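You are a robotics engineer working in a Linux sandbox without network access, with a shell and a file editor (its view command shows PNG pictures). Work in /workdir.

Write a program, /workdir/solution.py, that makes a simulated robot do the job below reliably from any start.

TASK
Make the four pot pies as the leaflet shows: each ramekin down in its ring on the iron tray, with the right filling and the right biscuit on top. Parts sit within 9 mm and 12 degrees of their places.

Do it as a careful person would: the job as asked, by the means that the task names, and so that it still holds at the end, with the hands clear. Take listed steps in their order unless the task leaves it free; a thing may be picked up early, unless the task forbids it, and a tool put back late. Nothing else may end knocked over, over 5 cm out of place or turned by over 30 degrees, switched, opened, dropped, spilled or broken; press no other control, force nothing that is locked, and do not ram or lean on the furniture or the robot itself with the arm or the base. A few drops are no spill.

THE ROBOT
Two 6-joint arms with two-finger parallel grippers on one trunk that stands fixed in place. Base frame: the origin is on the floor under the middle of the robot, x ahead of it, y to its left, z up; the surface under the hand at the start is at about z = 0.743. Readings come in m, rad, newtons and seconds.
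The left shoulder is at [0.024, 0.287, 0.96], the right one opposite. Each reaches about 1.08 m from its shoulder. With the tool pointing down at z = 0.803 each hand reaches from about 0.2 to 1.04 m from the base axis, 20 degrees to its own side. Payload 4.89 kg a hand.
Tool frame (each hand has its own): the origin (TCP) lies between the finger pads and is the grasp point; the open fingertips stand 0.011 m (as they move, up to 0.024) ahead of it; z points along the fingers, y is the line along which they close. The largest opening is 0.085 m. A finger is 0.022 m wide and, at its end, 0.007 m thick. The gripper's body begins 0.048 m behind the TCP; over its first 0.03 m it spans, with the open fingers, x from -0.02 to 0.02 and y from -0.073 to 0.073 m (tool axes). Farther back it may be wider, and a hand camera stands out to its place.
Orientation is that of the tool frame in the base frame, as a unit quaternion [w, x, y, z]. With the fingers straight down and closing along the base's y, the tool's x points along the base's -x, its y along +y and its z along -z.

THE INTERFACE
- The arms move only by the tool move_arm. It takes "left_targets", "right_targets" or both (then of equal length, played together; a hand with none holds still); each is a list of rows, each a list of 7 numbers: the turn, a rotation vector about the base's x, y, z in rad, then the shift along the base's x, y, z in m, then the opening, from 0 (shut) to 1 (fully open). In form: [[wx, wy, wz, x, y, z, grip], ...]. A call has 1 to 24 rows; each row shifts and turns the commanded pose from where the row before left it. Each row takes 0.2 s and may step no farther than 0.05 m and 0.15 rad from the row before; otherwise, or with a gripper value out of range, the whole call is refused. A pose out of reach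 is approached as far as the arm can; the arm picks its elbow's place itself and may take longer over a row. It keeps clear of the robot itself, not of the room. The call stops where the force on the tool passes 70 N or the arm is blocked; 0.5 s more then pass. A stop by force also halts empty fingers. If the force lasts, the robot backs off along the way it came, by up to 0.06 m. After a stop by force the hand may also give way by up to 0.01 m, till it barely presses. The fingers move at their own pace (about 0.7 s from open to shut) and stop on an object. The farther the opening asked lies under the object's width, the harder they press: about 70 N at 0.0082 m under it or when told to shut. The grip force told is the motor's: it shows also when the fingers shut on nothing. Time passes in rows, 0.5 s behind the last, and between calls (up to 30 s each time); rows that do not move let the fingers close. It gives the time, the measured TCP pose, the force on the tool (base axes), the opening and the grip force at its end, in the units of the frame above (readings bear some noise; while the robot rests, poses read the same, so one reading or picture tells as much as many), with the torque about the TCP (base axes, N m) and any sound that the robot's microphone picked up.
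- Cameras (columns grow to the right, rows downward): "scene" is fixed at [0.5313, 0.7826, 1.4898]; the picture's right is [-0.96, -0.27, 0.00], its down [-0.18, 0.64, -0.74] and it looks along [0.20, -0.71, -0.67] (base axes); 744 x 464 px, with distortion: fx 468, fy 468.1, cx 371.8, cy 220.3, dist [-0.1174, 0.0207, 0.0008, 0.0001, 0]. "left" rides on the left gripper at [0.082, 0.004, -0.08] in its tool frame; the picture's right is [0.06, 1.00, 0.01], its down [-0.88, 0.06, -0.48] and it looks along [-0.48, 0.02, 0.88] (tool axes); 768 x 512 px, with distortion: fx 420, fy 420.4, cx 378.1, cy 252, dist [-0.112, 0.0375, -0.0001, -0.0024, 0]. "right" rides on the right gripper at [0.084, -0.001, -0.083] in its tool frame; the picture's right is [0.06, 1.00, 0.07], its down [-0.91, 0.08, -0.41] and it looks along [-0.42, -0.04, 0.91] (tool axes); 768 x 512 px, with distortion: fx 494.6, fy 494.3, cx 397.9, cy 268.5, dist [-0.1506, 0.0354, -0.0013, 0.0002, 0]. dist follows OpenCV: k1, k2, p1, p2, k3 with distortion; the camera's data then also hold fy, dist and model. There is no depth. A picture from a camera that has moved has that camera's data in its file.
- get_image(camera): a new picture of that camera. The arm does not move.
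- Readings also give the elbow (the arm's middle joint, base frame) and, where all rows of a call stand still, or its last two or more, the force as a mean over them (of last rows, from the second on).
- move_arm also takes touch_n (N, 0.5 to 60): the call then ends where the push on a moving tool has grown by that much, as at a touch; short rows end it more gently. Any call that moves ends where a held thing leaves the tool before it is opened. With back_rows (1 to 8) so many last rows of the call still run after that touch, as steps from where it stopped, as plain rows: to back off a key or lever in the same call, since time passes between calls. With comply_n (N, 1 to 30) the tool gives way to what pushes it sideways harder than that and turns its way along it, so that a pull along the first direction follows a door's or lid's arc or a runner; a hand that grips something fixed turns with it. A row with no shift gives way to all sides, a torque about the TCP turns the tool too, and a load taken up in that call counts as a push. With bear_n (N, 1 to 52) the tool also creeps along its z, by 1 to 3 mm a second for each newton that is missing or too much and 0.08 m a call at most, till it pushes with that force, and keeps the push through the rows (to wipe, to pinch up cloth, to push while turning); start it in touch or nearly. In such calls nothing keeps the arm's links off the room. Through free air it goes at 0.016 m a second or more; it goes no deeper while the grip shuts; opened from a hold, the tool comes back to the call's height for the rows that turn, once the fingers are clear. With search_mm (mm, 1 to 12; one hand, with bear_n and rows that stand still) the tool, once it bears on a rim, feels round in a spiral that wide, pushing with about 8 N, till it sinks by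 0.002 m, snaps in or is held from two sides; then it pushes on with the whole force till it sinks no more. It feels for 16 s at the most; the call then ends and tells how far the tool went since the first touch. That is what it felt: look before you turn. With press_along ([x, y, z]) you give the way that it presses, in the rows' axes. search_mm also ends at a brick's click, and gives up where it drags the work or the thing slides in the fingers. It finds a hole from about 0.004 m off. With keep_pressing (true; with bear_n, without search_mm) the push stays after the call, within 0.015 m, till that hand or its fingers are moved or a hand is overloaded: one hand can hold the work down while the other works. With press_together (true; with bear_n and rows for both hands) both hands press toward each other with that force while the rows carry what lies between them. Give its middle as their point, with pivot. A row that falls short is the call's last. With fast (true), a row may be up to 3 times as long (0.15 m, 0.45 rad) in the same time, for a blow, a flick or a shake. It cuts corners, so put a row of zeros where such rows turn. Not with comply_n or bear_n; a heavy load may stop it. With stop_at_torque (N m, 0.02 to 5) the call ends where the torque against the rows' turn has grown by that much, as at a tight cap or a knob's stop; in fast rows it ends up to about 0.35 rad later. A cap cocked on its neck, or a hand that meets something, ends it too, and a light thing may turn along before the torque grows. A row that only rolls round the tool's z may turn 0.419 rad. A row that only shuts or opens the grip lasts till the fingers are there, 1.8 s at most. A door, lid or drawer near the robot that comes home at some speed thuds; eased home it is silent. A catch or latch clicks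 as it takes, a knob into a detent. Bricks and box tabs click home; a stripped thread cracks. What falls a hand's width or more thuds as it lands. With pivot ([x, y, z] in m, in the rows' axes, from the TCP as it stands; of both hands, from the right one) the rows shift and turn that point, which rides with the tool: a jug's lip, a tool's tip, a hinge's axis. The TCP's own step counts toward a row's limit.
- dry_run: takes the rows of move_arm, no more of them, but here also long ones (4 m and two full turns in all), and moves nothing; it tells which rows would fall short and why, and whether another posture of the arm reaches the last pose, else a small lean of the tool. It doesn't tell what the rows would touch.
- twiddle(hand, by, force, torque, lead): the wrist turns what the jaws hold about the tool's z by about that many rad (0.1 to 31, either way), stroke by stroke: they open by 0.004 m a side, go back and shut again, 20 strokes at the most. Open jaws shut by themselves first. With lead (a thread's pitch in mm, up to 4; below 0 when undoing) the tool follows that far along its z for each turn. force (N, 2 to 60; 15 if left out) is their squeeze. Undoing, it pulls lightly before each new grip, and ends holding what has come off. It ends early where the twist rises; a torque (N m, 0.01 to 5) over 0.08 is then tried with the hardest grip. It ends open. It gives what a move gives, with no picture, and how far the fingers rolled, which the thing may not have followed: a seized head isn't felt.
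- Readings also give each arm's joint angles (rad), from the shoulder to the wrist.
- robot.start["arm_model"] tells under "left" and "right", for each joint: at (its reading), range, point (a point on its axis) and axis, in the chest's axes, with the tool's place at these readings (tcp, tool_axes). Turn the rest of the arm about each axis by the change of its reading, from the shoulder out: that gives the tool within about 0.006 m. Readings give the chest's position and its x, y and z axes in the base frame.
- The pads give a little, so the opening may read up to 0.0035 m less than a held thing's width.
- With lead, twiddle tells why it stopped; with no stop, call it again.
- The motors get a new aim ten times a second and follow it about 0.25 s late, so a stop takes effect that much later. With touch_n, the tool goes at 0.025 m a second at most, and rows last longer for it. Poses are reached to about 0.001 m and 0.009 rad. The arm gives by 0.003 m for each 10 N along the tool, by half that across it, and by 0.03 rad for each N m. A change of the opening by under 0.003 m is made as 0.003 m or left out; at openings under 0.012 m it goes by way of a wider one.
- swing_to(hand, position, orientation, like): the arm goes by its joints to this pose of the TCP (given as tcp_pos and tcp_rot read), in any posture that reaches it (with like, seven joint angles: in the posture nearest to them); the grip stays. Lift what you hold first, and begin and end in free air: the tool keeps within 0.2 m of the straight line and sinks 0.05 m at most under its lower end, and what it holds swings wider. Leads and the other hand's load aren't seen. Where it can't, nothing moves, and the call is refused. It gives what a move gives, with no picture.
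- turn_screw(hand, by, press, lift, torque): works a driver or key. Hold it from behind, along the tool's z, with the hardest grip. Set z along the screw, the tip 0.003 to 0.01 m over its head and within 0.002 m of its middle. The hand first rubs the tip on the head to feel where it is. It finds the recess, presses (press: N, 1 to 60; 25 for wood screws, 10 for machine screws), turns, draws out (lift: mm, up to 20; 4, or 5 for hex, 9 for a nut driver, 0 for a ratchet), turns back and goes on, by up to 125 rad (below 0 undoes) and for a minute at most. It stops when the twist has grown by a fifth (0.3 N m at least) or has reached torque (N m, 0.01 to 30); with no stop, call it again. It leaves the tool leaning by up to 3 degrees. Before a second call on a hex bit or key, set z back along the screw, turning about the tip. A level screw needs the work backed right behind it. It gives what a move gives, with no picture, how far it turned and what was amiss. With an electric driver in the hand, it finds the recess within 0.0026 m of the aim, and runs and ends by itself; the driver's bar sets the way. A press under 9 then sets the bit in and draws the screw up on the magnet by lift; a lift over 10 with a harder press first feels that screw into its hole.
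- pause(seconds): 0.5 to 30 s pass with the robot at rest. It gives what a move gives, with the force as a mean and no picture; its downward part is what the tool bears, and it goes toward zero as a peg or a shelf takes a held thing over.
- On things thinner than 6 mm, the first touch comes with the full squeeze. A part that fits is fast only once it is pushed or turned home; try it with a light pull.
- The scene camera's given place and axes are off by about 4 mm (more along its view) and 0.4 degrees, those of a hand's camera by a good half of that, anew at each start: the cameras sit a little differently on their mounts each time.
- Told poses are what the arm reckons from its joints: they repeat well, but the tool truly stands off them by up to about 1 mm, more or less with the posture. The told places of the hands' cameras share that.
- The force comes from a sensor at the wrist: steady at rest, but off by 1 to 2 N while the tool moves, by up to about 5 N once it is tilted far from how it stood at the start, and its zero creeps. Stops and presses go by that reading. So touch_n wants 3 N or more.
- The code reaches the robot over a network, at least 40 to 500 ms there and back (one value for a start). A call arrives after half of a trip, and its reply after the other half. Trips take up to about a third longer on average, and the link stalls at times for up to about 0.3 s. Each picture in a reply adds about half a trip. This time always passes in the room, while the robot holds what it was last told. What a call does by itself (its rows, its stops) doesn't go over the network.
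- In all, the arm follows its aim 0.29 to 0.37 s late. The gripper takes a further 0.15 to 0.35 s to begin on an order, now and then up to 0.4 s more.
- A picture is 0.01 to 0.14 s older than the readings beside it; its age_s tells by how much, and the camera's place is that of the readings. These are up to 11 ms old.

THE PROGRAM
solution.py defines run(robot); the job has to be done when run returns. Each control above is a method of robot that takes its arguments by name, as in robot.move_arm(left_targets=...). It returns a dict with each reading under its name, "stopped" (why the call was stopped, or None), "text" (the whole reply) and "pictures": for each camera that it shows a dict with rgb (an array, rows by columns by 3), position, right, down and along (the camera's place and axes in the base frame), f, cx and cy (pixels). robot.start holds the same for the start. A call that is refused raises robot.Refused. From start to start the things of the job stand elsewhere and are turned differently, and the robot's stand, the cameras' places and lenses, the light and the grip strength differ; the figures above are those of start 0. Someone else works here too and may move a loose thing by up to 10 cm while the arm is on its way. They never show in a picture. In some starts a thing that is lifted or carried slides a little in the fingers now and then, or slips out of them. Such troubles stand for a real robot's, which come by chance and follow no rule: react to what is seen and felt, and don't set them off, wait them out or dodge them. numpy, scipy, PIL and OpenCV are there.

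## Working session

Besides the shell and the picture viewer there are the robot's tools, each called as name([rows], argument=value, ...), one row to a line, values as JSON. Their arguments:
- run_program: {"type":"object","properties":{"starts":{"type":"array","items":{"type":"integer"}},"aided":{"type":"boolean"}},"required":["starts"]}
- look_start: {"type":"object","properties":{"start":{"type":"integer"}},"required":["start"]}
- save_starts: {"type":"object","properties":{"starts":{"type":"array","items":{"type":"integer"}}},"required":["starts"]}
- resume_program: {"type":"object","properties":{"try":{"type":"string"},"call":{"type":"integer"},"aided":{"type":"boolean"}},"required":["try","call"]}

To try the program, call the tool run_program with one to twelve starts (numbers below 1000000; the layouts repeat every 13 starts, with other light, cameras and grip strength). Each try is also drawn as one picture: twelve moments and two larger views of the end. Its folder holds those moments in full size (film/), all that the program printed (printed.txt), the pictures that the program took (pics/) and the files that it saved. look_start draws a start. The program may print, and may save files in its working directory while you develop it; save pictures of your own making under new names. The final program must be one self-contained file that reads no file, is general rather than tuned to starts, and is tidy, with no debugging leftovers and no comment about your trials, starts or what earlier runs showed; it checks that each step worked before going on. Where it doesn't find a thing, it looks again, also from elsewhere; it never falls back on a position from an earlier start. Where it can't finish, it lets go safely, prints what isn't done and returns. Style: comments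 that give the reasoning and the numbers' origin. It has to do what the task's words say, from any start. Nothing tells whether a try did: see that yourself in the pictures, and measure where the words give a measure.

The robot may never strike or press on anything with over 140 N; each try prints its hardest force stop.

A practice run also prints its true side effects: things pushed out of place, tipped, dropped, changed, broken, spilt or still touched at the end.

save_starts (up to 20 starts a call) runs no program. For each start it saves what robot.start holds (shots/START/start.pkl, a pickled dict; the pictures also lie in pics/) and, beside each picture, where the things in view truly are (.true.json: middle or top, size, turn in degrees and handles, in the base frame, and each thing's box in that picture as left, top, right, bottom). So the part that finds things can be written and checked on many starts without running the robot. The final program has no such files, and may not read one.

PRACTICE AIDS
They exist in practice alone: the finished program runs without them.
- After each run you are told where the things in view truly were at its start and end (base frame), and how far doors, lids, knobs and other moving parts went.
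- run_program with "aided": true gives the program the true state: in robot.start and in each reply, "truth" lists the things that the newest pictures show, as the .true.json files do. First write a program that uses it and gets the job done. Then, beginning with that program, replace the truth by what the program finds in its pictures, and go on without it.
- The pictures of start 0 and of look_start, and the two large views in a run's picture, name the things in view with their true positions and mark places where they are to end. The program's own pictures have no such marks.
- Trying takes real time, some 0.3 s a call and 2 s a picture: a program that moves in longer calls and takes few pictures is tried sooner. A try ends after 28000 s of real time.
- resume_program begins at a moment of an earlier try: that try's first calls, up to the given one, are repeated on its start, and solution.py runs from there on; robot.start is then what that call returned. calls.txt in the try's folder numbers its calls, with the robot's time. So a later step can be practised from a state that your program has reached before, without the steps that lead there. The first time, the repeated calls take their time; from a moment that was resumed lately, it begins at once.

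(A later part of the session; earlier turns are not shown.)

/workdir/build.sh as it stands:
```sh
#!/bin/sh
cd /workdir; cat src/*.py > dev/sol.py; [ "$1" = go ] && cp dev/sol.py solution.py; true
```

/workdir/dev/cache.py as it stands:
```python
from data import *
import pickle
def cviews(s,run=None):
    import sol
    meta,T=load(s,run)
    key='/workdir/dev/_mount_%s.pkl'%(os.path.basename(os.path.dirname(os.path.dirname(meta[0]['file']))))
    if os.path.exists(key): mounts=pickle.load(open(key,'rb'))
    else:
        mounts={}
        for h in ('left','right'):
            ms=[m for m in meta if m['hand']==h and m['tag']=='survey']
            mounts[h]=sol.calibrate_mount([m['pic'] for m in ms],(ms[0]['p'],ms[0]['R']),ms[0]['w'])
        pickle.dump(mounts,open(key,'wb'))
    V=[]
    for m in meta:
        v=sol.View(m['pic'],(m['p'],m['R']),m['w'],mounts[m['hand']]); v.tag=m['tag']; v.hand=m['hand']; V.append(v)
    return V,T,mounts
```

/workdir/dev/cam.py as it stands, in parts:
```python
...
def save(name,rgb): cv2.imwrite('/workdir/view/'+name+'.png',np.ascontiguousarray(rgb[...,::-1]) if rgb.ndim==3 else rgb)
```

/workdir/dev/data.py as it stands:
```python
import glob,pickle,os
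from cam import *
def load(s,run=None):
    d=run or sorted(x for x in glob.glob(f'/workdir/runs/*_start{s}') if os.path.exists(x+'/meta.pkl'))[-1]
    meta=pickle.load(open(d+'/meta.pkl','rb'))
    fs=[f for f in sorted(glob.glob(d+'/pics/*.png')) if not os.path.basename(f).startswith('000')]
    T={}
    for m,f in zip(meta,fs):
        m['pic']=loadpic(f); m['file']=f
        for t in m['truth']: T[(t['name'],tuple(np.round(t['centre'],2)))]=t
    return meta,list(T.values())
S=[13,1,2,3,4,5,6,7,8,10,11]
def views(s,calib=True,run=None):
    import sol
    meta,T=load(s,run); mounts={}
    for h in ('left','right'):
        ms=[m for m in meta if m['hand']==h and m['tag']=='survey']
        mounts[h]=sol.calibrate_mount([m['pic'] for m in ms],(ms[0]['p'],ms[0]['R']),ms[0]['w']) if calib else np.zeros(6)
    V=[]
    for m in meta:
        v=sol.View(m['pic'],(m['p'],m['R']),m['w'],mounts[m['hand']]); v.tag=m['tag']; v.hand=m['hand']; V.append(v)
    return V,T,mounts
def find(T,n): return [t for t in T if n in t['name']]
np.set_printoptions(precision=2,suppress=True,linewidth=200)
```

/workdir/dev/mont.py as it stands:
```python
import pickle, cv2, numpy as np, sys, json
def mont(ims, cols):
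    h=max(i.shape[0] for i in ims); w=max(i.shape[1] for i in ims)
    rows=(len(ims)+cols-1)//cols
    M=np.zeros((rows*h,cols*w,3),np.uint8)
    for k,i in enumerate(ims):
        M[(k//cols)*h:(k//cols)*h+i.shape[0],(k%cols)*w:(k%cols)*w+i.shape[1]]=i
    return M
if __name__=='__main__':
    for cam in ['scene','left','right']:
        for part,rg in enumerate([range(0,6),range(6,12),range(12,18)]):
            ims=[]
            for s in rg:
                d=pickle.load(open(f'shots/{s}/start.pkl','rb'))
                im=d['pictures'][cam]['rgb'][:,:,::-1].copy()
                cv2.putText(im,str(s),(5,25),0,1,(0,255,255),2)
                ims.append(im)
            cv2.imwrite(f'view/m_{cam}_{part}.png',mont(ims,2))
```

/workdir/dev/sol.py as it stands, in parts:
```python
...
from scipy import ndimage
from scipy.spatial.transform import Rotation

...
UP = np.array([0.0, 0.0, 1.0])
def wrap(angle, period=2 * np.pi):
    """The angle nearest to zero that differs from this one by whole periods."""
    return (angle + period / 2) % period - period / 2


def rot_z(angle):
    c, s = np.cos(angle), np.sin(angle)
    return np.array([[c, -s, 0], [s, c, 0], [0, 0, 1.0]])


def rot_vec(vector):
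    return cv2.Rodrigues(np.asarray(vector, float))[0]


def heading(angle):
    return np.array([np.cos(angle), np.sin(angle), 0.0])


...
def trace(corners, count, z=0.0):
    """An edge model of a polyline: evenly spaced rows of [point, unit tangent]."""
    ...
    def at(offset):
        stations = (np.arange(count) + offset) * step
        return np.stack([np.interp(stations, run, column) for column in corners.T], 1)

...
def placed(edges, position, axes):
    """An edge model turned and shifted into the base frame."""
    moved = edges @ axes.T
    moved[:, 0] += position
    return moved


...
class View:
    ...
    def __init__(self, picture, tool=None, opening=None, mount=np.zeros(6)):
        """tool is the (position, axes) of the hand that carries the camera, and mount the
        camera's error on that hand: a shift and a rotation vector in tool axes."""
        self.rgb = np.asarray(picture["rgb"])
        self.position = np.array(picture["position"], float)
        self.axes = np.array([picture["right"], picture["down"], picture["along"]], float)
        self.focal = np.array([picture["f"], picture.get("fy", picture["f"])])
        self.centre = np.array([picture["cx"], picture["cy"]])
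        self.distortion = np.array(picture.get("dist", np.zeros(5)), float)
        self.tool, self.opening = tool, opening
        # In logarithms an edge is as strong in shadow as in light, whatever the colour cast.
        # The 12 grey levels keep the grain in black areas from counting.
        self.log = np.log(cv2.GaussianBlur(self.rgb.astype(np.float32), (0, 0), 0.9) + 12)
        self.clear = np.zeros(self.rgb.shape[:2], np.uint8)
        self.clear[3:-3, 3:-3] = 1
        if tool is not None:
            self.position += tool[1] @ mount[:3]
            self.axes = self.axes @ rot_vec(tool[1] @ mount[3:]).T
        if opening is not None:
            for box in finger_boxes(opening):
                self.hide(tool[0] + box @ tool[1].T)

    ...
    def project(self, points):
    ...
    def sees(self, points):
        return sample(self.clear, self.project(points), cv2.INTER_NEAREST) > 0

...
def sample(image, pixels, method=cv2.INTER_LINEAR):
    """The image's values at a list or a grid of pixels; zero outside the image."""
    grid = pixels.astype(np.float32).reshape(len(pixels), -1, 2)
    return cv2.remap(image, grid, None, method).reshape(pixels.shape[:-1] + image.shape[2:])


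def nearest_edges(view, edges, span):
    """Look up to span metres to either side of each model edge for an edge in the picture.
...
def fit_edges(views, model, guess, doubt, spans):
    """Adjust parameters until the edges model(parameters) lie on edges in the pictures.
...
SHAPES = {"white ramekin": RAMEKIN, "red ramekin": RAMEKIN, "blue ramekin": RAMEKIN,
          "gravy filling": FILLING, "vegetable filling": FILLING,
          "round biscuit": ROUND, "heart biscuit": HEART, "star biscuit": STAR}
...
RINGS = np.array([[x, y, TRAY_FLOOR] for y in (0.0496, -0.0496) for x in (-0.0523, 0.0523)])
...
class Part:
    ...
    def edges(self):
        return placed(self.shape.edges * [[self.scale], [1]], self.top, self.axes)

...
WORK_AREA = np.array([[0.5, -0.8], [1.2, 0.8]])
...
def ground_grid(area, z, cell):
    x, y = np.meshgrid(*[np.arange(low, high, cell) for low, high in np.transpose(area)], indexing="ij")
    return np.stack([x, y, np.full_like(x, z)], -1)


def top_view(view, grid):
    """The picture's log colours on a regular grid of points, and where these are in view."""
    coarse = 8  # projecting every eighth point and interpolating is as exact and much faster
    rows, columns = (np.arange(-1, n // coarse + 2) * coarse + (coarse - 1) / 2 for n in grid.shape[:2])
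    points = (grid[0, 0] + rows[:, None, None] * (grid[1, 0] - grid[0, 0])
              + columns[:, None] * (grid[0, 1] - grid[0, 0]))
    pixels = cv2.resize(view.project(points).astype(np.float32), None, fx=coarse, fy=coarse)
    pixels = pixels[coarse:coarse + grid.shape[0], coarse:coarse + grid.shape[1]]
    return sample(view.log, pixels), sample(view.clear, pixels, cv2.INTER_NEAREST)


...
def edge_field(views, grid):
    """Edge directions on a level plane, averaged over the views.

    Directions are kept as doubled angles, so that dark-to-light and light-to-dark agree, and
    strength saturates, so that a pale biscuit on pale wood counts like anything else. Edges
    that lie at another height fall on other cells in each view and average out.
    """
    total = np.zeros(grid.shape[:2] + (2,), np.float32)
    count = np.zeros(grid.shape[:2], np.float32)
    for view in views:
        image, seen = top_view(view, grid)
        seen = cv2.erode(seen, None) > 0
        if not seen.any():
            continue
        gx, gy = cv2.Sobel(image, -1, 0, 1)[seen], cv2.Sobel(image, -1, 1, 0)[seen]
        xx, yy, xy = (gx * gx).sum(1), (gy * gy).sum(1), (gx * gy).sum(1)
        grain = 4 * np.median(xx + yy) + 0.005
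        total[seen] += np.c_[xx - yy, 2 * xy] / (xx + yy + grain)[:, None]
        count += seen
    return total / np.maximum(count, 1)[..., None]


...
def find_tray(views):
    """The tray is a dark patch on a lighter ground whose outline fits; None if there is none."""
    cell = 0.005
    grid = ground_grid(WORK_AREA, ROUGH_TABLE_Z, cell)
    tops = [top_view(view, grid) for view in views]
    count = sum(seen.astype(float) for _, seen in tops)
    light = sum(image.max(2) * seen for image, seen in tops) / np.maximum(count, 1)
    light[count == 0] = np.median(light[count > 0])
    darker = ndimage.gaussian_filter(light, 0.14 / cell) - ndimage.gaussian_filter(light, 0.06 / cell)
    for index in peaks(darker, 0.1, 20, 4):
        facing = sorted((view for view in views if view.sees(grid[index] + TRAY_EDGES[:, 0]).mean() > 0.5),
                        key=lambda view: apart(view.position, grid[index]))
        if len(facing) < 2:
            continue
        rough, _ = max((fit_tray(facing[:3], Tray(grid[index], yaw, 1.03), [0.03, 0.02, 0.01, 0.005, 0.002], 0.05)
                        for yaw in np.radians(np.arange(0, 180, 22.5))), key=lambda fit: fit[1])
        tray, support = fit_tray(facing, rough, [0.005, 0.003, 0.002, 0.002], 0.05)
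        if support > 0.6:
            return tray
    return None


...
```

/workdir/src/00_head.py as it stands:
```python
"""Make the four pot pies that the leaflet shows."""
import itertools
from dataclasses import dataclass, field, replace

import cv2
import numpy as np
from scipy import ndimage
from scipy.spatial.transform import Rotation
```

View /workdir/view/a.png

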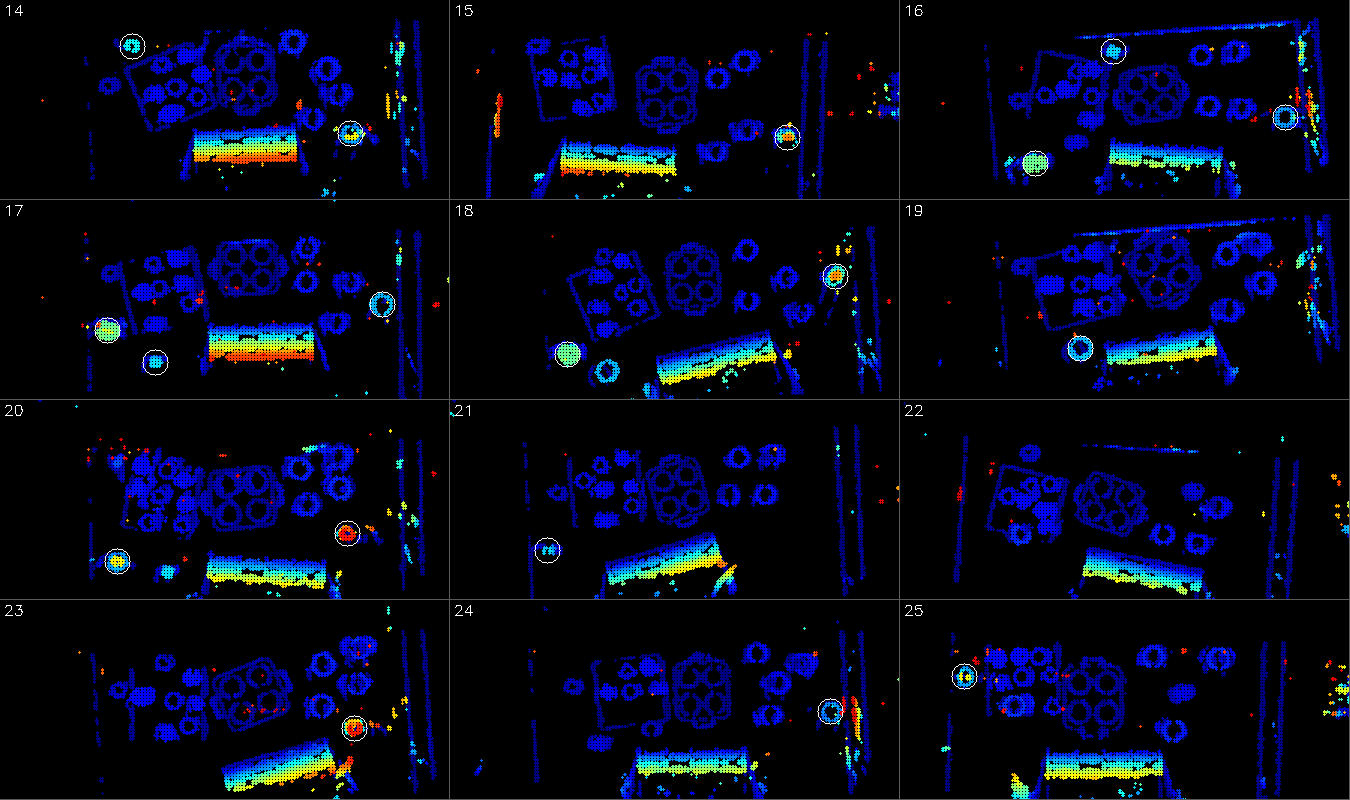

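```bash
cd /workdir/dev && python t_sweep2.py .28 .5
```

```text
14 coarse salt jar 0.109 0.116 68 0.7
14 hot sauce bottle 0.191 0.189 17 0.46
15 dish soap 0.225 0.228 21 0.56
16 square onion jar 0.106 0.102 58 0.67
16 hot sauce bottle 0.191 0.098 69 0.58
16 soup can 0.148 0.147 90 0.64
17 tumbler 0.092 0.098 53 0.65
17 soup can 0.148 0.15 104 0.73
17 square onion jar 0.106 0.105 65 0.76
18 dish soap 0.225 0.228 23 0.52
18 soup can 0.148 0.15 120 0.54
19 tumbler 0.092 0.102 50 0.73
20 syrup bottle 0.256 0.259 53 0.58
20 hot sauce bottle 0.191 0.192 31 0.53
21 square onion jar 0.106 0.102 16 0.69
23 syrup bottle 0.256 0.259 43 0.47
24 hot sauce bottle 0.191 0.084 127 0.51
25 hot sauce bottle 0.191 0.192 7 0.35
```

View /workdir/view/a.png

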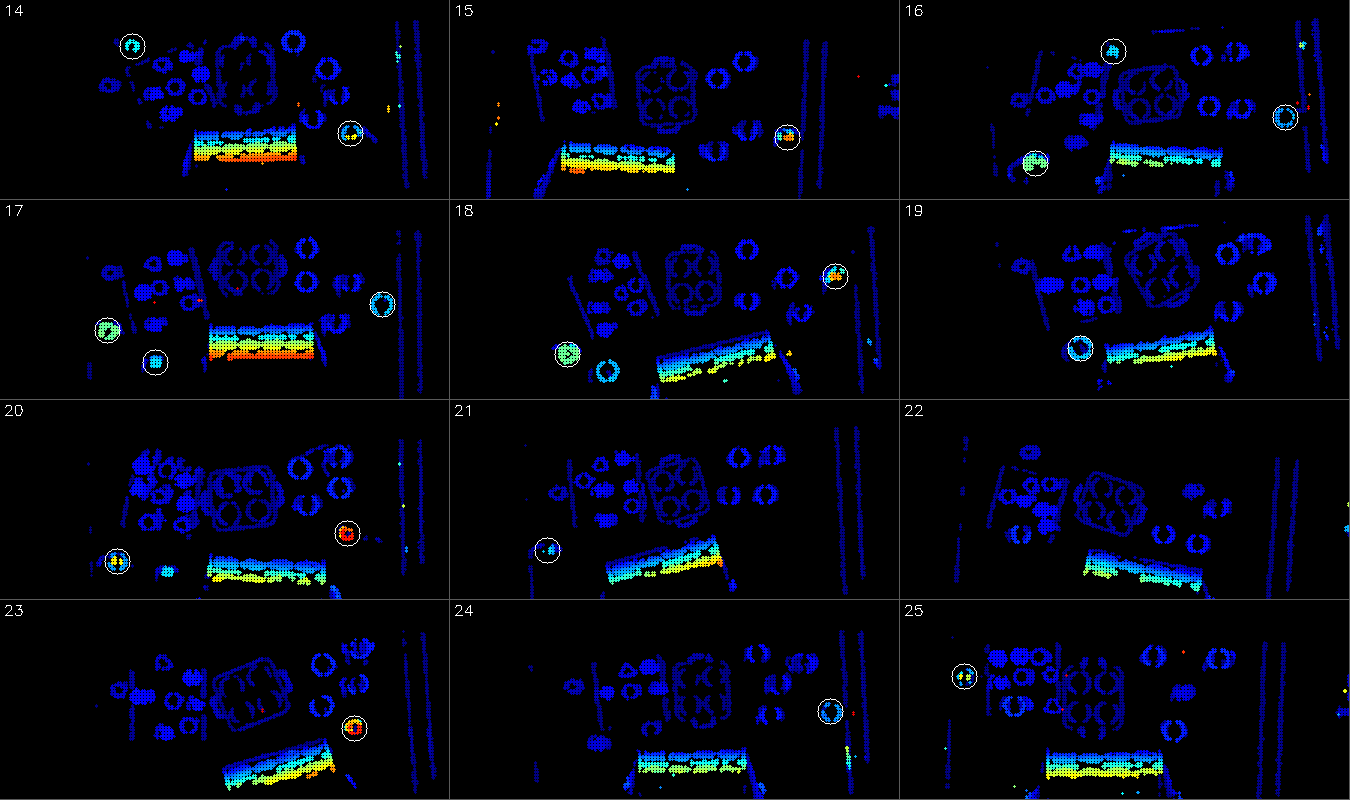

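```bash
cd /workdir && cat > src/24_tall.py <<'EOF'


# ---------------------------------------------------------------- whatever else stands on the table

def agreement(views, grid):
    """How well the views agree on the edges at each point of a level grid (at most 1).

    The survey moves along y, so edges that run along y would agree at any height and are left out.
    """
    total = np.zeros((2,) + grid.shape[:2], np.float32)
    squares, count = np.zeros_like(total)
    for view in views:
        image, seen = top_view(view, grid, view.grey)
        seen = cv2.erode(seen, None)
        left, top, width, height = cv2.boundingRect(seen)
        if not width:
            continue
        box = np.s_[..., top:top + height, left:left + width]
        slope = np.array([cv2.Sobel(image[box], -1, 1, 0), cv2.Sobel(image[box], -1, 0, 1)]) * seen[box]
        slope *= np.abs(slope[0]) / (np.hypot(*slope) + 1e-6)
        slope /= np.sqrt(cv2.blur((slope ** 2).sum(0), (7, 7)) + 0.12 ** 2)  # 0.12 is the grain's slope
        total[box] += slope
        squares[box] += (slope ** 2).sum(0)
        count[box] += seen[box]
    # The mean product over all pairs of views. Three views or fewer agree by chance too easily.
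    return cv2.GaussianBlur(((total ** 2).sum(0) - squares) / np.maximum(count * (count - 1), 8), (0, 0), 3)


def solid_points(views, table_z):
    """Points on the surfaces of things, up to a tall bottle's height, and how sure each is."""
    layers = []
    for z in table_z + np.arange(0, 0.29, 0.0035):
        grid = ground_grid(WORK_AREA + [[0, 0], [0.1, 0]], z, 0.002)
        score = agreement(views, grid)[::3, ::3]
        layers.append(np.c_[grid[::3, ::3][score > 0.17], score[score > 0.17]])
    points, score = np.concatenate(layers)[:, :3], np.concatenate(layers)[:, 3]
    # Chance agreements borrow edges that belong to a better point on the same line of sight.
    wins, sightings = np.zeros((2, len(points)))
    for view in views:
        seen = view.sees(points)
        cells = tuple((view.project(points[seen]) / 8).astype(int).T[::-1])
        best = np.zeros(view.clear[::8, ::8].shape)
        np.maximum.at(best, cells, score[seen])
        wins[seen] += score[seen] > 0.8 * best[cells]
        sightings += seen
    kept = wins >= np.maximum(2, sightings / 2)
    return points[kept], score[kept]


def tall_things(points, score, table_z):
    """The highest point in each 15 mm square that holds something taller than the kit's parts."""
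    tall = points[:, 2] > table_z + 0.07
    points, sure = points[tall], points[tall & (score > 0.28)]
    # A cap or a rim gives dozens of sure points, chance only two or three.
    sure = sure[cKDTree(sure).query_ball_point(sure, 0.025, return_length=True) >= 8]
    points = points[cKDTree(sure[:, :2]).query(points[:, :2])[0] < 0.02]
    points = points[np.argsort(-points[:, 2])]
    return points[np.unique(np.round(points[:, :2] / 0.015), axis=0, return_index=True)[1]]
EOF
python - <<'EOF'
import re
p='/workdir/src/10_camera.py'; s=open(p).read()
s=s.replace("""        self.clear = np.zeros(self.rgb.shape[:2], np.uint8)
""","""        self.grey = self.log.mean(2)
        self.clear = np.zeros(self.grey.shape, np.uint8)
""")
s=s.replace('''    grid = pixels.astype(np.float32).reshape(len(pixels), -1, 2)
    return cv2.remap(image, grid, None, method).reshape(pixels.shape[:-1] + image.shape[2:])
''','''    grid = pixels.astype(np.float32).reshape(len(pixels), -1, 2)
    pieces = np.array_split(grid, len(grid) // 30000 + 1)  # OpenCV counts rows in 16 bits
    values = np.concatenate([cv2.remap(image, piece, None, method) for piece in pieces])
    return values.reshape(pixels.shape[:-1] + image.shape[2:])
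''')
open(p,'w').write(s)
p='/workdir/src/20_kit.py'; s=open(p).read()
s=s.replace('''def top_view(view, grid):
    """The picture's log colours on a regular grid of points, and where these are in view."""''','''def top_view(view, grid, image):
    """One of the view's images on a regular grid of points, and where these are in view."""''')
s=s.replace("return sample(view.log, pixels), sample(view.clear","return sample(image, pixels), sample(view.clear")
s=s.replace("image, seen = top_view(view, grid)\n","image, seen = top_view(view, grid, view.log)\n").replace("[top_view(view, grid) for","[top_view(view, grid, view.log) for")
open(p,'w').write(s)
p='/workdir/src/00_head.py'; s=open(p).read()
s=s.replace("from scipy.spatial.transform","from scipy.spatial import cKDTree\nfrom scipy.spatial.transform")
open(p,'w').write(s)
EOF
./build.sh; cd dev; cat > t_solid.py <<'EOF'
from cache import *
from sol import *
import sys,time
for s in map(int,sys.argv[1:]):
    V,T,mo=cviews(s); t=find(T,'tray')[0]; z0=find(T,'board')[0]['foot_top_z'][0]; t0=time.time(); Vs=[v for v in V if v.tag=='survey']
    tr=find_tray(Vs)
    P,sc=solid_points(Vs,tr.foot[2]); tt=tall_things(P,sc,tr.foot[2])
    print(s,'tray',((tr.foot-[*t['centre'][:2],z0])*1000).round(1),round(np.degrees(wrap(tr.yaw-np.radians(t['yaw']),np.pi)),1),round(tr.scale/(t['size'][0]/.291),4),round(tr.scale,3),len(P),len(tt),round(time.time()-t0,1))
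    pickle.dump((tr,P,sc,tt),open('/tmp/solid%d.pkl'%s,'wb'))
EOF
(python t_solid.py 14 15 16 17 18 19 & python t_solid.py 20 21 22 23 24 25; wait)
```

```text
14 tray [-3.2 -0.2 -0.6] 0.1 0.9963 1.041 12937 244 10.1
15 tray [-0.1 -0.7 -3.2] 0.4 1.0002 1.028 11911 227 11.6
16 tray [-0.3 -0.3 -0.5] 0.2 0.9982 0.984 14087 192 10.5
17 tray [-0.8  0.5 -2.3] -0.2 0.9998 0.996 12039 298 10.1
18 tray [-0.7  0.6 -1.5] 0.5 0.9976 0.956 10990 281 11.2
19 tray [-0.2 -1.3 -1.5] -0.0 0.9969 1.055 16767 174 9.7
20 tray [-0.3  0.4 -1.6] -0.3 0.9995 1.106 15722 220 10.3
21 tray [ 0.1 -0.9 -1.7] 0.2 0.9985 0.981 8989 167 11.7
22 tray [0.3 0.1 1.2] 0.2 0.9958 0.972 10184 136 10.3
23 tray [ 0.6  0.4 -2.3] -0.3 0.9968 1.096 11360 193 10.3
24 tray [ 1.2  0.3 -3.3] -0.0 1.0014 1.005 11157 169 10.0
25 tray [-1.2  0.9 -1.2] 0.1 0.996 1.102 11351 186 10.8
```

```bash
cd /workdir/dev; cat > t_leaf.py <<'EOF'
from cache import *
from sol import *
from mont import mont
import sys,time
def axes(x):
    return rot_z(x[3]-np.pi/2)@rot_vec([x[4],0,0])
BORDER=trace([[-.5,0],[.5,0],[.5,.707],[-.5,.707],[-.5,0]],160)
acc=0;n=0;ims=[]
for s in range(14,26):
    V,T,mo=cviews(s); tr,P,sc,tt=pickle.load(open('/tmp/solid%d.pkl'%s,'rb')); z0=tr.foot[2]
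    Q=P[(sc>.28)&(P[:,2]>z0+.05)]
    best=(0,)
    for yaw in np.radians(np.arange(-45,45)):
        d=Q@heading(yaw)-(Q[:,2]-z0)/np.tan(np.pi/3)
        c,e=np.histogram(d,np.arange(0.3,1.6,.002)); c=ndimage.gaussian_filter1d(c.astype(float),1.5)
        best=max(best,(c.max(),yaw,e[c.argmax()]+.001))
    _,yaw,d0=best
    d=Q@heading(yaw)-(Q[:,2]-z0)/np.tan(np.pi/3); lat=Q[np.abs(d-d0)<.005]@heading(yaw-np.pi/2)
    lo,hi=np.percentile(lat,[1,99]); foot=d0*heading(yaw)+(lo+hi)/2*heading(yaw-np.pi/2)+z0*UP
    vs=[v for v in V if v.tag=='leaflet' or (v.sees(foot[None]+.05*UP).all())]
    g=[*foot,yaw,np.pi/3,hi-lo,.707]
    x,sup,iv=fit_edges(vs,lambda x:placed(BORDER*[[x[5],x[5]*x[6]/.707,1],[1,1,1]],x[:3],axes(x)),g,[.01,.01,.005,.03,.03,.02,.02],[.012,.008,.005,.003,.002,.002])
    lf=find(T,'leaflet')
    print(s,round(best[0]),len(vs),np.round(g,3).tolist(),((x-g)*1000).round(1),round(sup,2),lf and (lf[0]['yaw']+90,round(np.degrees(x[3]),1),lf[0]['size'][0]))
    u,v_=np.meshgrid(np.arange(-.53,.53,.001),np.arange(.737,-.03,-.001))
    G=x[:3]+np.stack([u*x[5],v_*x[5]*x[6]/.707,0*u],-1)@axes(x).T
    for v in V:
        if v.tag=='leaflet':
            xx,_,_=fit_edges([v],lambda x:placed(BORDER*[[x[5],x[5]*x[6]/.707,1],[1,1,1]],x[:3],axes(x)),x,[.003,.003,.003,.01,.01,.002,.002],[.003,.002,.002])
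            G=xx[:3]+np.stack([u*xx[5],v_*xx[5]*xx[6]/.707,0*u],-1)@axes(xx).T
            px=v.project(G); im=sample(v.rgb,px).astype(float); ok=sample(v.clear,px,cv2.INTER_NEAREST)[...,None]
            im*=220/np.median(im[ok[...,0]>0],0); acc=acc+im*ok; n=n+ok
save('a',np.clip(acc/np.maximum(n,1),0,255).astype(np.uint8))
EOF
python t_leaf.py
```

```text
14 348 15 [0.947, 0.173, 0.737, 0.052, 1.047, 0.598, 0.707] [ 3.4  4.2 -0.2 -7.2 13.3 -0.3  0. ] 0.63 (3.0, np.float64(2.6), 0.394)
15 320 15 [1.01, -0.223, 0.729, -0.07, 1.047, 0.443, 0.707] [ 6.3  0.5  6.1 -3.  16.3 -6.3 -8.1] 0.85 (-4.0, np.float64(-4.2), 0.437)
16 185 16 [1.021, 0.166, 0.735, -0.07, 1.047, 0.437, 0.707] [  2.5   0.6   6.3  -7.6 -15.6  -8.3  -5.5] 0.9 (-4.0, np.float64(-4.4), 0.429)
17 376 14 [0.935, 0.141, 0.74, 0.017, 1.047, 0.408, 0.707] [ 5.2  0.8  6.9 -3.   1.3 -8.4 -7.6] 0.94 (1.0, np.float64(0.8), 0.4)
18 251 16 [1.026, 0.148, 0.731, 0.227, 1.047, 0.462, 0.707] [ 3.4 -0.3  5.   9.2  3.2 -9.5  8.6] 1.0 (13.0, np.float64(13.5), 0.452)
19 258 15 [0.985, 0.132, 0.747, 0.175, 1.047, 0.424, 0.707] [ 4.3  0.4  5.3 -7.3  3.3 -5.2 -7.8] 0.94 (10.0, np.float64(9.6), 0.418)
20 262 13 [1.058, -0.019, 0.738, -0.07, 1.047, 0.838, 0.707] [ 2.3 -1.9  6.  -9.  22.  -1.5 -0. ] 0.54 (-4.0, np.float64(-4.5), 0.454)
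21 255 16 [1.043, -0.063, 0.731, 0.279, 1.047, 0.447, 0.707] [ 3.3 -0.1  4.6  7.1  5.3 -7.9 -8.5] 0.99 (16.0, np.float64(16.4), 0.438)
22 225 7 [1.089, 0.082, 0.742, -0.192, 1.047, 0.457, 0.707] [ 2.5 -0.1  4.4 -2.2 -3.8 -7.   0. ] 0.98 []
23 282 10 [1.062, 0.196, 0.728, 0.279, 1.047, 0.428, 0.707] [ 3.2 -0.2  4.3  3.2  1.7 -8.9  7.6] 1.0 (16.0, np.float64(16.2), 0.418)
24 218 16 [1.038, 0.066, 0.729, 0.017, 1.047, 0.426, 0.707] [ 3.8 -0.3  5.8 -3.7 10.2 -7.9  8.1] 0.94 (1.0, np.float64(0.8), 0.417)
25 278 17 [1.043, -0.086, 0.737, 0.0, 1.047, 0.456, 0.707] [ 3.4  1.3  4.4  2.   1.1 -7.1 -8.6] 0.98 (0.0, np.float64(0.1), 0.449)
```

View /workdir/view/a.png

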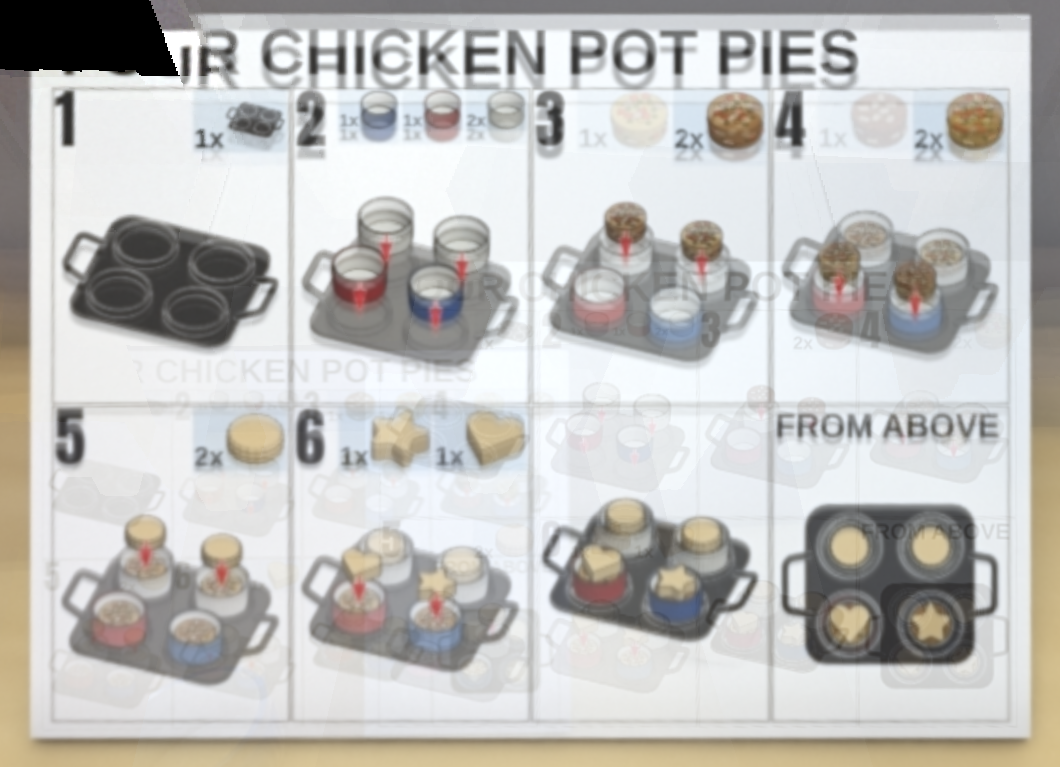

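```bash
cd /workdir; cat > src/26_leaflet.py <<'EOF'


# ---------------------------------------------------------------- the leaflet

# Places on the sheet are counted in sheet widths from the middle of its lower edge.
SHEET_HEIGHT = 0.715
SHEET_SLOPE = np.radians(60)  # given by its stand
SHEET_EDGES = trace([[-0.5, 0], [0.5, 0], [0.5, SHEET_HEIGHT], [-0.5, SHEET_HEIGHT], [-0.5, 0]], 160)


@dataclass(eq=False)
class Leaflet:
    foot: np.ndarray  # middle of the lower edge
    yaw: float  # the way a reader faces
    slope: float
    width: float

    @property
    def axes(self):
        return rot_z(self.yaw - np.pi / 2) @ rot_vec([self.slope, 0, 0])

    def at(self, places):
        return self.foot + self.width * np.asarray(places) @ self.axes[:, :2].T


def fit_leaflet(views, leaflet):
    """The leaflet moved onto the pictures' edges; None if its outline isn't there."""
    def model(x):
        return placed(SHEET_EDGES * [[x[5]], [1]], x[:3], Leaflet(x[:3], *x[3:]).axes)

    x, support, _ = fit_edges(views, model, [*leaflet.foot, leaflet.yaw, leaflet.slope, leaflet.width],
                              [0.01, 0.01, 0.003, 0.03, 0.01, 0.02], [0.012, 0.008, 0.005, 0.003, 0.002, 0.002])
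    return Leaflet(x[:3], *x[3:]) if support > 0.7 else None


def find_leaflet(views, points, table_z):
    """The sheet is the one large surface among the solid points that has its stand's slope."""
    points = points[points[:, 2] > table_z + 0.05]
    feet = points - [0, 0, table_z + 0.005]  # the stand holds the sheet 5 mm off the table
    distances = np.arange(0.3, 1.6, 0.002)

    def plane(yaw):
        distance = feet @ (heading(yaw) - UP / np.tan(SHEET_SLOPE))
        votes = ndimage.gaussian_filter1d(np.histogram(distance, distances)[0].astype(float), 1.5)
        best = distances[votes.argmax()] + 0.001
        return votes.max(), yaw, best, np.abs(distance - best) < 0.005

    votes, yaw, distance, on_plane = max(map(plane, np.radians(np.arange(-60, 61))))
    if votes < 30:  # a sheet gives a few hundred
        return None
    right = heading(yaw - np.pi / 2)
    along = np.sort(points[on_plane] @ right)
    run = max(np.split(along, np.flatnonzero(np.diff(along) > 0.012) + 1), key=len)
    low, high = np.percentile(run, [2, 98])
    foot = distance * heading(yaw) + (low + high) / 2 * right + (table_z + 0.005) * UP
    facing = [view for view in views if view.sees([foot + 0.05 * UP]).all()]
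    return fit_leaflet(facing, Leaflet(foot, yaw, SHEET_SLOPE, high - low)) if facing else None
EOF
./build.sh; cd dev; cat > t_leaf.py <<'EOF'
from cache import *
from sol import *
acc=0;n=0
for s in range(14,26):
    V,T,mo=cviews(s); tr,P,sc,tt=pickle.load(open('/tmp/solid%d.pkl'%s,'rb')); z0=tr.foot[2]
    L=find_leaflet([v for v in V if v.tag=='survey'],P[sc>.28],z0); lf=find(T,'leaflet')
    print(s,L and (L.foot.round(3).tolist(),np.degrees([L.yaw,L.slope]),round(L.width,4)),lf and (lf[0]['yaw']+90,lf[0]['size'][0]))
    G=np.stack(np.meshgrid(np.arange(-.5,.5,.001),np.arange(.7,0,-.001)),-1)
    for v in V:
        if v.tag=='leaflet' and L:
            l=fit_leaflet([v],L)
            if not l: print('nofit'); continue
            px=v.project(l.at(G)); im=sample(v.rgb,px).astype(float); ok=sample(v.clear,px,cv2.INTER_NEAREST)[...,None]
            im*=220/np.median(im[ok[...,0]>0],0); acc=acc+im*ok; n=n+ok
save('a',np.clip(acc/np.maximum(n,1),0,255).astype(np.uint8))
EOF
python t_leaf.py
```

```text
14 ([0.955, 0.075, 0.742], array([ 2.66, 60.13]), np.float64(0.3945)) (3.0, 0.394)
15 ([1.016, -0.221, 0.736], array([-4.08, 59.92]), np.float64(0.4385)) (-4.0, 0.437)
16 ([1.023, 0.166, 0.741], array([-4.53, 59.72]), np.float64(0.4292)) (-4.0, 0.429)
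17 ([0.94, 0.142, 0.748], array([ 0.84, 59.78]), np.float64(0.3997)) (1.0, 0.4)
18 ([1.029, 0.148, 0.736], array([13.55, 60.44]), np.float64(0.4531)) (13.0, 0.452)
19 ([0.989, 0.133, 0.751], array([ 9.58, 60.41]), np.float64(0.4186)) (10.0, 0.418)
20 ([1.076, 0.168, 0.746], array([-3.77, 59.91]), np.float64(0.4538)) (-4.0, 0.454)
21 ([1.046, -0.063, 0.736], array([16.39, 60.44]), np.float64(0.439)) (16.0, 0.438)
22 ([1.091, 0.082, 0.747], array([-11.12,  59.81]), np.float64(0.4503)) []
23 ([1.065, 0.196, 0.733], array([16.22, 60.12]), np.float64(0.4183)) (16.0, 0.418)
24 ([1.042, 0.066, 0.735], array([ 0.84, 60.5 ]), np.float64(0.4183)) (1.0, 0.417)
25 ([1.047, -0.085, 0.741], array([ 0.12, 60.25]), np.float64(0.4489)) (0.0, 0.449)
```

View /workdir/view/a.png

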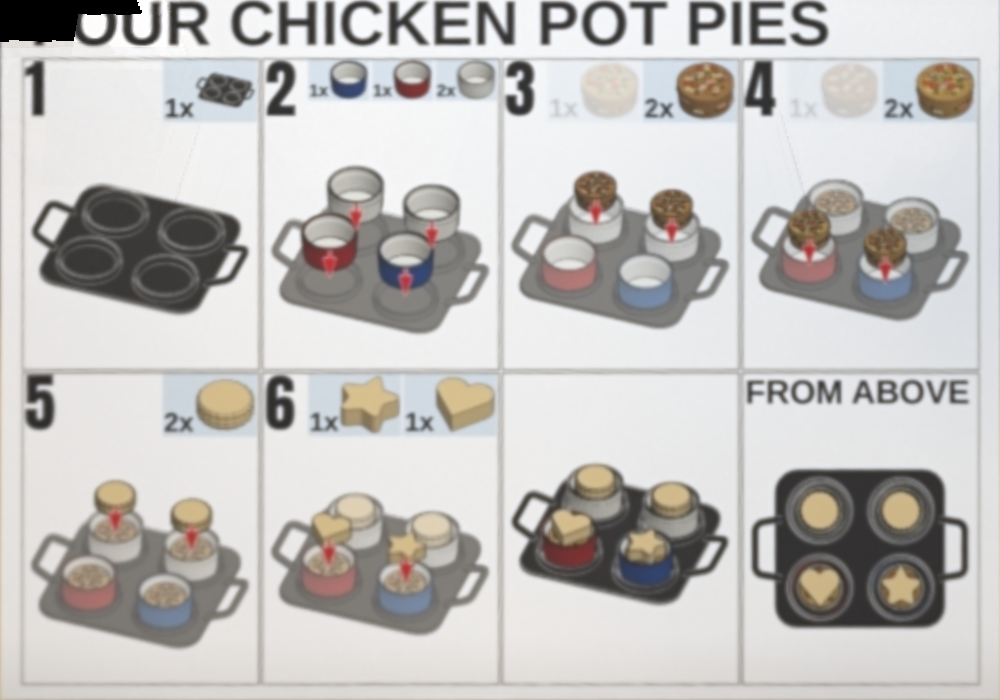

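```bash
cd /workdir; cat >> src/26_leaflet.py <<'EOF'


def printed(views, leaflet, places):
    """Log colours at places on the sheet, the paper's being zero; None if no view shows them all."""
    paper = leaflet.at(ground_grid([[-0.45, 0.05], [0.45, 0.65]], 0, 0.02)[..., :2].reshape(-1, 2))
    points = leaflet.at(places)
    colours = [view.colours(points) - np.percentile(view.colours(paper), 70, axis=0)
               for view in views if view.sees(points).all()]
    return np.mean(colours, axis=0) if colours else None


def read_biscuit(brightness, places):
    """The biscuit and quarter turn whose outline best matches a bright figure seen from above."""
    def match(choice):
        name, turn = choice
        outline = (SHAPES[name].edges[:, 0] @ rot_z(turn).T)[:, :2].astype(np.float32) * PLAN_SCALE
        depth = np.array([cv2.pointPolygonTest(outline, place, True) for place in places.tolist()])
        # The drawn line takes about 0.003 sheet widths off the figure. Beyond the line
        # lies filling or rim, which says nothing about the biscuit.
        return np.corrcoef(np.clip(depth, 0, 0.005), brightness)[0, 1]

    choices = [(name, turn) for name in SHAPES if "biscuit" in name for turn in np.arange(4) * np.pi / 2]
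    return max(choices, key=match), sorted([(round(match(c), 2), c[0][0], round(c[1] / np.pi * 2)) for c in choices])[::-1]


def read_leaflet(views, leaflet):
    """The leaflet's steps in order, each a list of (ring, part's name, turn on the tray).

    None if a drawing is hidden or can't be told for sure.
    """
    spot = ground_grid([[-1, -1], [1.01, 1.01]], 0, 1 / 12)[..., :2].reshape(-1, 2)
    spot = spot[np.linalg.norm(spot, axis=1) <= 1]
    beside_arrow = np.r_[0.004 * spot - [0.015, 0], 0.004 * spot + [0.015, 0]]
    walls, fillings, biscuits = drawings = [
        [printed(views, leaflet, centre + patch) for centre in np.array(centres)]
        for centres, patch in ((DRAWN_RAMEKINS, beside_arrow), (DRAWN_FILLINGS, spot * [0.016, 0.012]),
                               (DRAWN_BISCUITS, 0.021 * spot))]
    if any(colours is None for row in drawings for colours in row):
        return None
    redness = [np.median(wall[:, 0] - wall[:, 2]) for wall in walls]
    yellowness = [np.median(filling[:, 1] - filling[:, 2]) for filling in fillings]
    return redness, fillings, [read_biscuit(np.exp(b[:, 1]), 0.021 * spot) for b in biscuits]
EOF
python - <<'EOF'
p='/workdir/src/26_leaflet.py'; s=open(p).read()
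s=s.replace('''160)

''','''160)
# Where each ring's part is drawn, in the order of RINGS: the ramekins' walls in step 2,
# the fillings in steps 3 and 4, the biscuits in the view from above.
DRAWN_RAMEKINS = [(-0.144, 0.490), (-0.068, 0.472), (-0.170, 0.442), (-0.095, 0.423)]
DRAWN_FILLINGS = [(0.095, 0.512), (0.171, 0.494), (0.309, 0.474), (0.385, 0.456)]
PLAN_SCALE = 0.779  # sheet widths per metre of the kit, in the view from above
DRAWN_BISCUITS = (0.360, 0.1515) + PLAN_SCALE * RINGS[:, :2]

''',1)
open(p,'w').write(s)
EOF
./build.sh; cd dev; cat > t_leaf2.py <<'EOF'
from cache import *
from sol import *
from mont import mont
ims=[]
for s in range(14,26):
    V,T,mo=cviews(s); tr,P,sc,tt=pickle.load(open('/tmp/solid%d.pkl'%s,'rb')); z0=tr.foot[2]
    L=find_leaflet([v for v in V if v.tag=='survey'],P[sc>.28],z0)
    vs=[v for v in V if v.tag=='leaflet'][1:]
    if not vs: continue
    l=fit_leaflet(vs,L); r=read_leaflet(vs,l)
    if not r: print(s,None); continue
    print(s,np.round(r[0],2),'g-b',np.array([np.median(f[:,1]-f[:,2]) for f in r[1]]),'g-r',np.array([np.median(f[:,1]-f[:,0]) for f in r[1]]),'2g-r-b',np.array([np.mean(2*f[:,1]-f[:,0]-f[:,2]) for f in r[1]]))
    print('    ',*[[(float(a),b,c) for a,b,c in (x[1][3:5] if i<2 else x[1][:2])] for i,x in enumerate(r[2])])
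    G=np.stack(np.meshgrid(np.arange(0,.5,.0015),np.arange(.65,0.05,-.0015)),-1)
    ims.append(sample(vs[0].rgb,vs[0].project(l.at(G))))
save('a',mont(ims,4))
EOF
python t_leaf2.py
```

```text
14 [ 0.05  0.05  0.56 -0.6 ] g-b [0.13 0.13 0.29 0.3 ] g-r [-0.27 -0.26 -0.2  -0.2 ] 2g-r-b [-0.15 -0.15  0.07  0.07]
     [(0.98, 'r', 0), (0.71, 'h', 3)] [(0.98, 'r', 0), (0.72, 'h', 1)] [(0.91, 'h', 0), (0.64, 's', 2)] [(0.94, 's', 0), (0.78, 'r', 3)]
15 None
16 None
17 [ 0.04  0.04  0.55 -0.54] g-b [0.15 0.14 0.27 0.26] g-r [-0.21 -0.2  -0.14 -0.15] 2g-r-b [-0.07 -0.08  0.11  0.1 ]
     [(0.97, 'r', 0), (0.73, 'h', 2)] [(0.97, 'r', 0), (0.72, 'h', 2)] [(0.94, 'h', 0), (0.7, 'r', 3)] [(0.94, 's', 0), (0.82, 'r', 3)]
18 [ 0.03  0.02  0.64 -0.52] g-b [0.18 0.18 0.32 0.29] g-r [-0.18 -0.17 -0.13 -0.13] 2g-r-b [-0.01 -0.    0.18  0.16]
     [(0.98, 'r', 0), (0.74, 'h', 2)] [(0.97, 'r', 0), (0.75, 'h', 1)] [(0.92, 'h', 0), (0.68, 'r', 3)] [(0.92, 's', 0), (0.84, 'r', 3)]
19 None
20 None
21 None
23 [ 0.04  0.04  0.67 -0.53] g-b [0.2  0.19 0.33 0.32] g-r [-0.2  -0.2  -0.15 -0.15] 2g-r-b [-0.02 -0.02  0.17  0.16]
     [(0.96, 'r', 0), (0.77, 'h', 1)] [(0.95, 'r', 0), (0.78, 'h', 1)] [(0.92, 'h', 0), (0.71, 'r', 3)] [(0.91, 's', 0), (0.84, 'r', 3)]
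24 None
25 [ 0.02  0.02  0.5  -0.62] g-b [0.28 0.28 0.12 0.11] g-r [-0.18 -0.19 -0.24 -0.23] 2g-r-b [ 0.07  0.07 -0.13 -0.14]
     [(0.98, 'r', 0), (0.73, 'h', 3)] [(0.98, 'r', 0), (0.73, 'h', 2)] [(0.9, 'h', 0), (0.6, 's', 2)] [(0.94, 's', 0), (0.73, 's', 3)]
```

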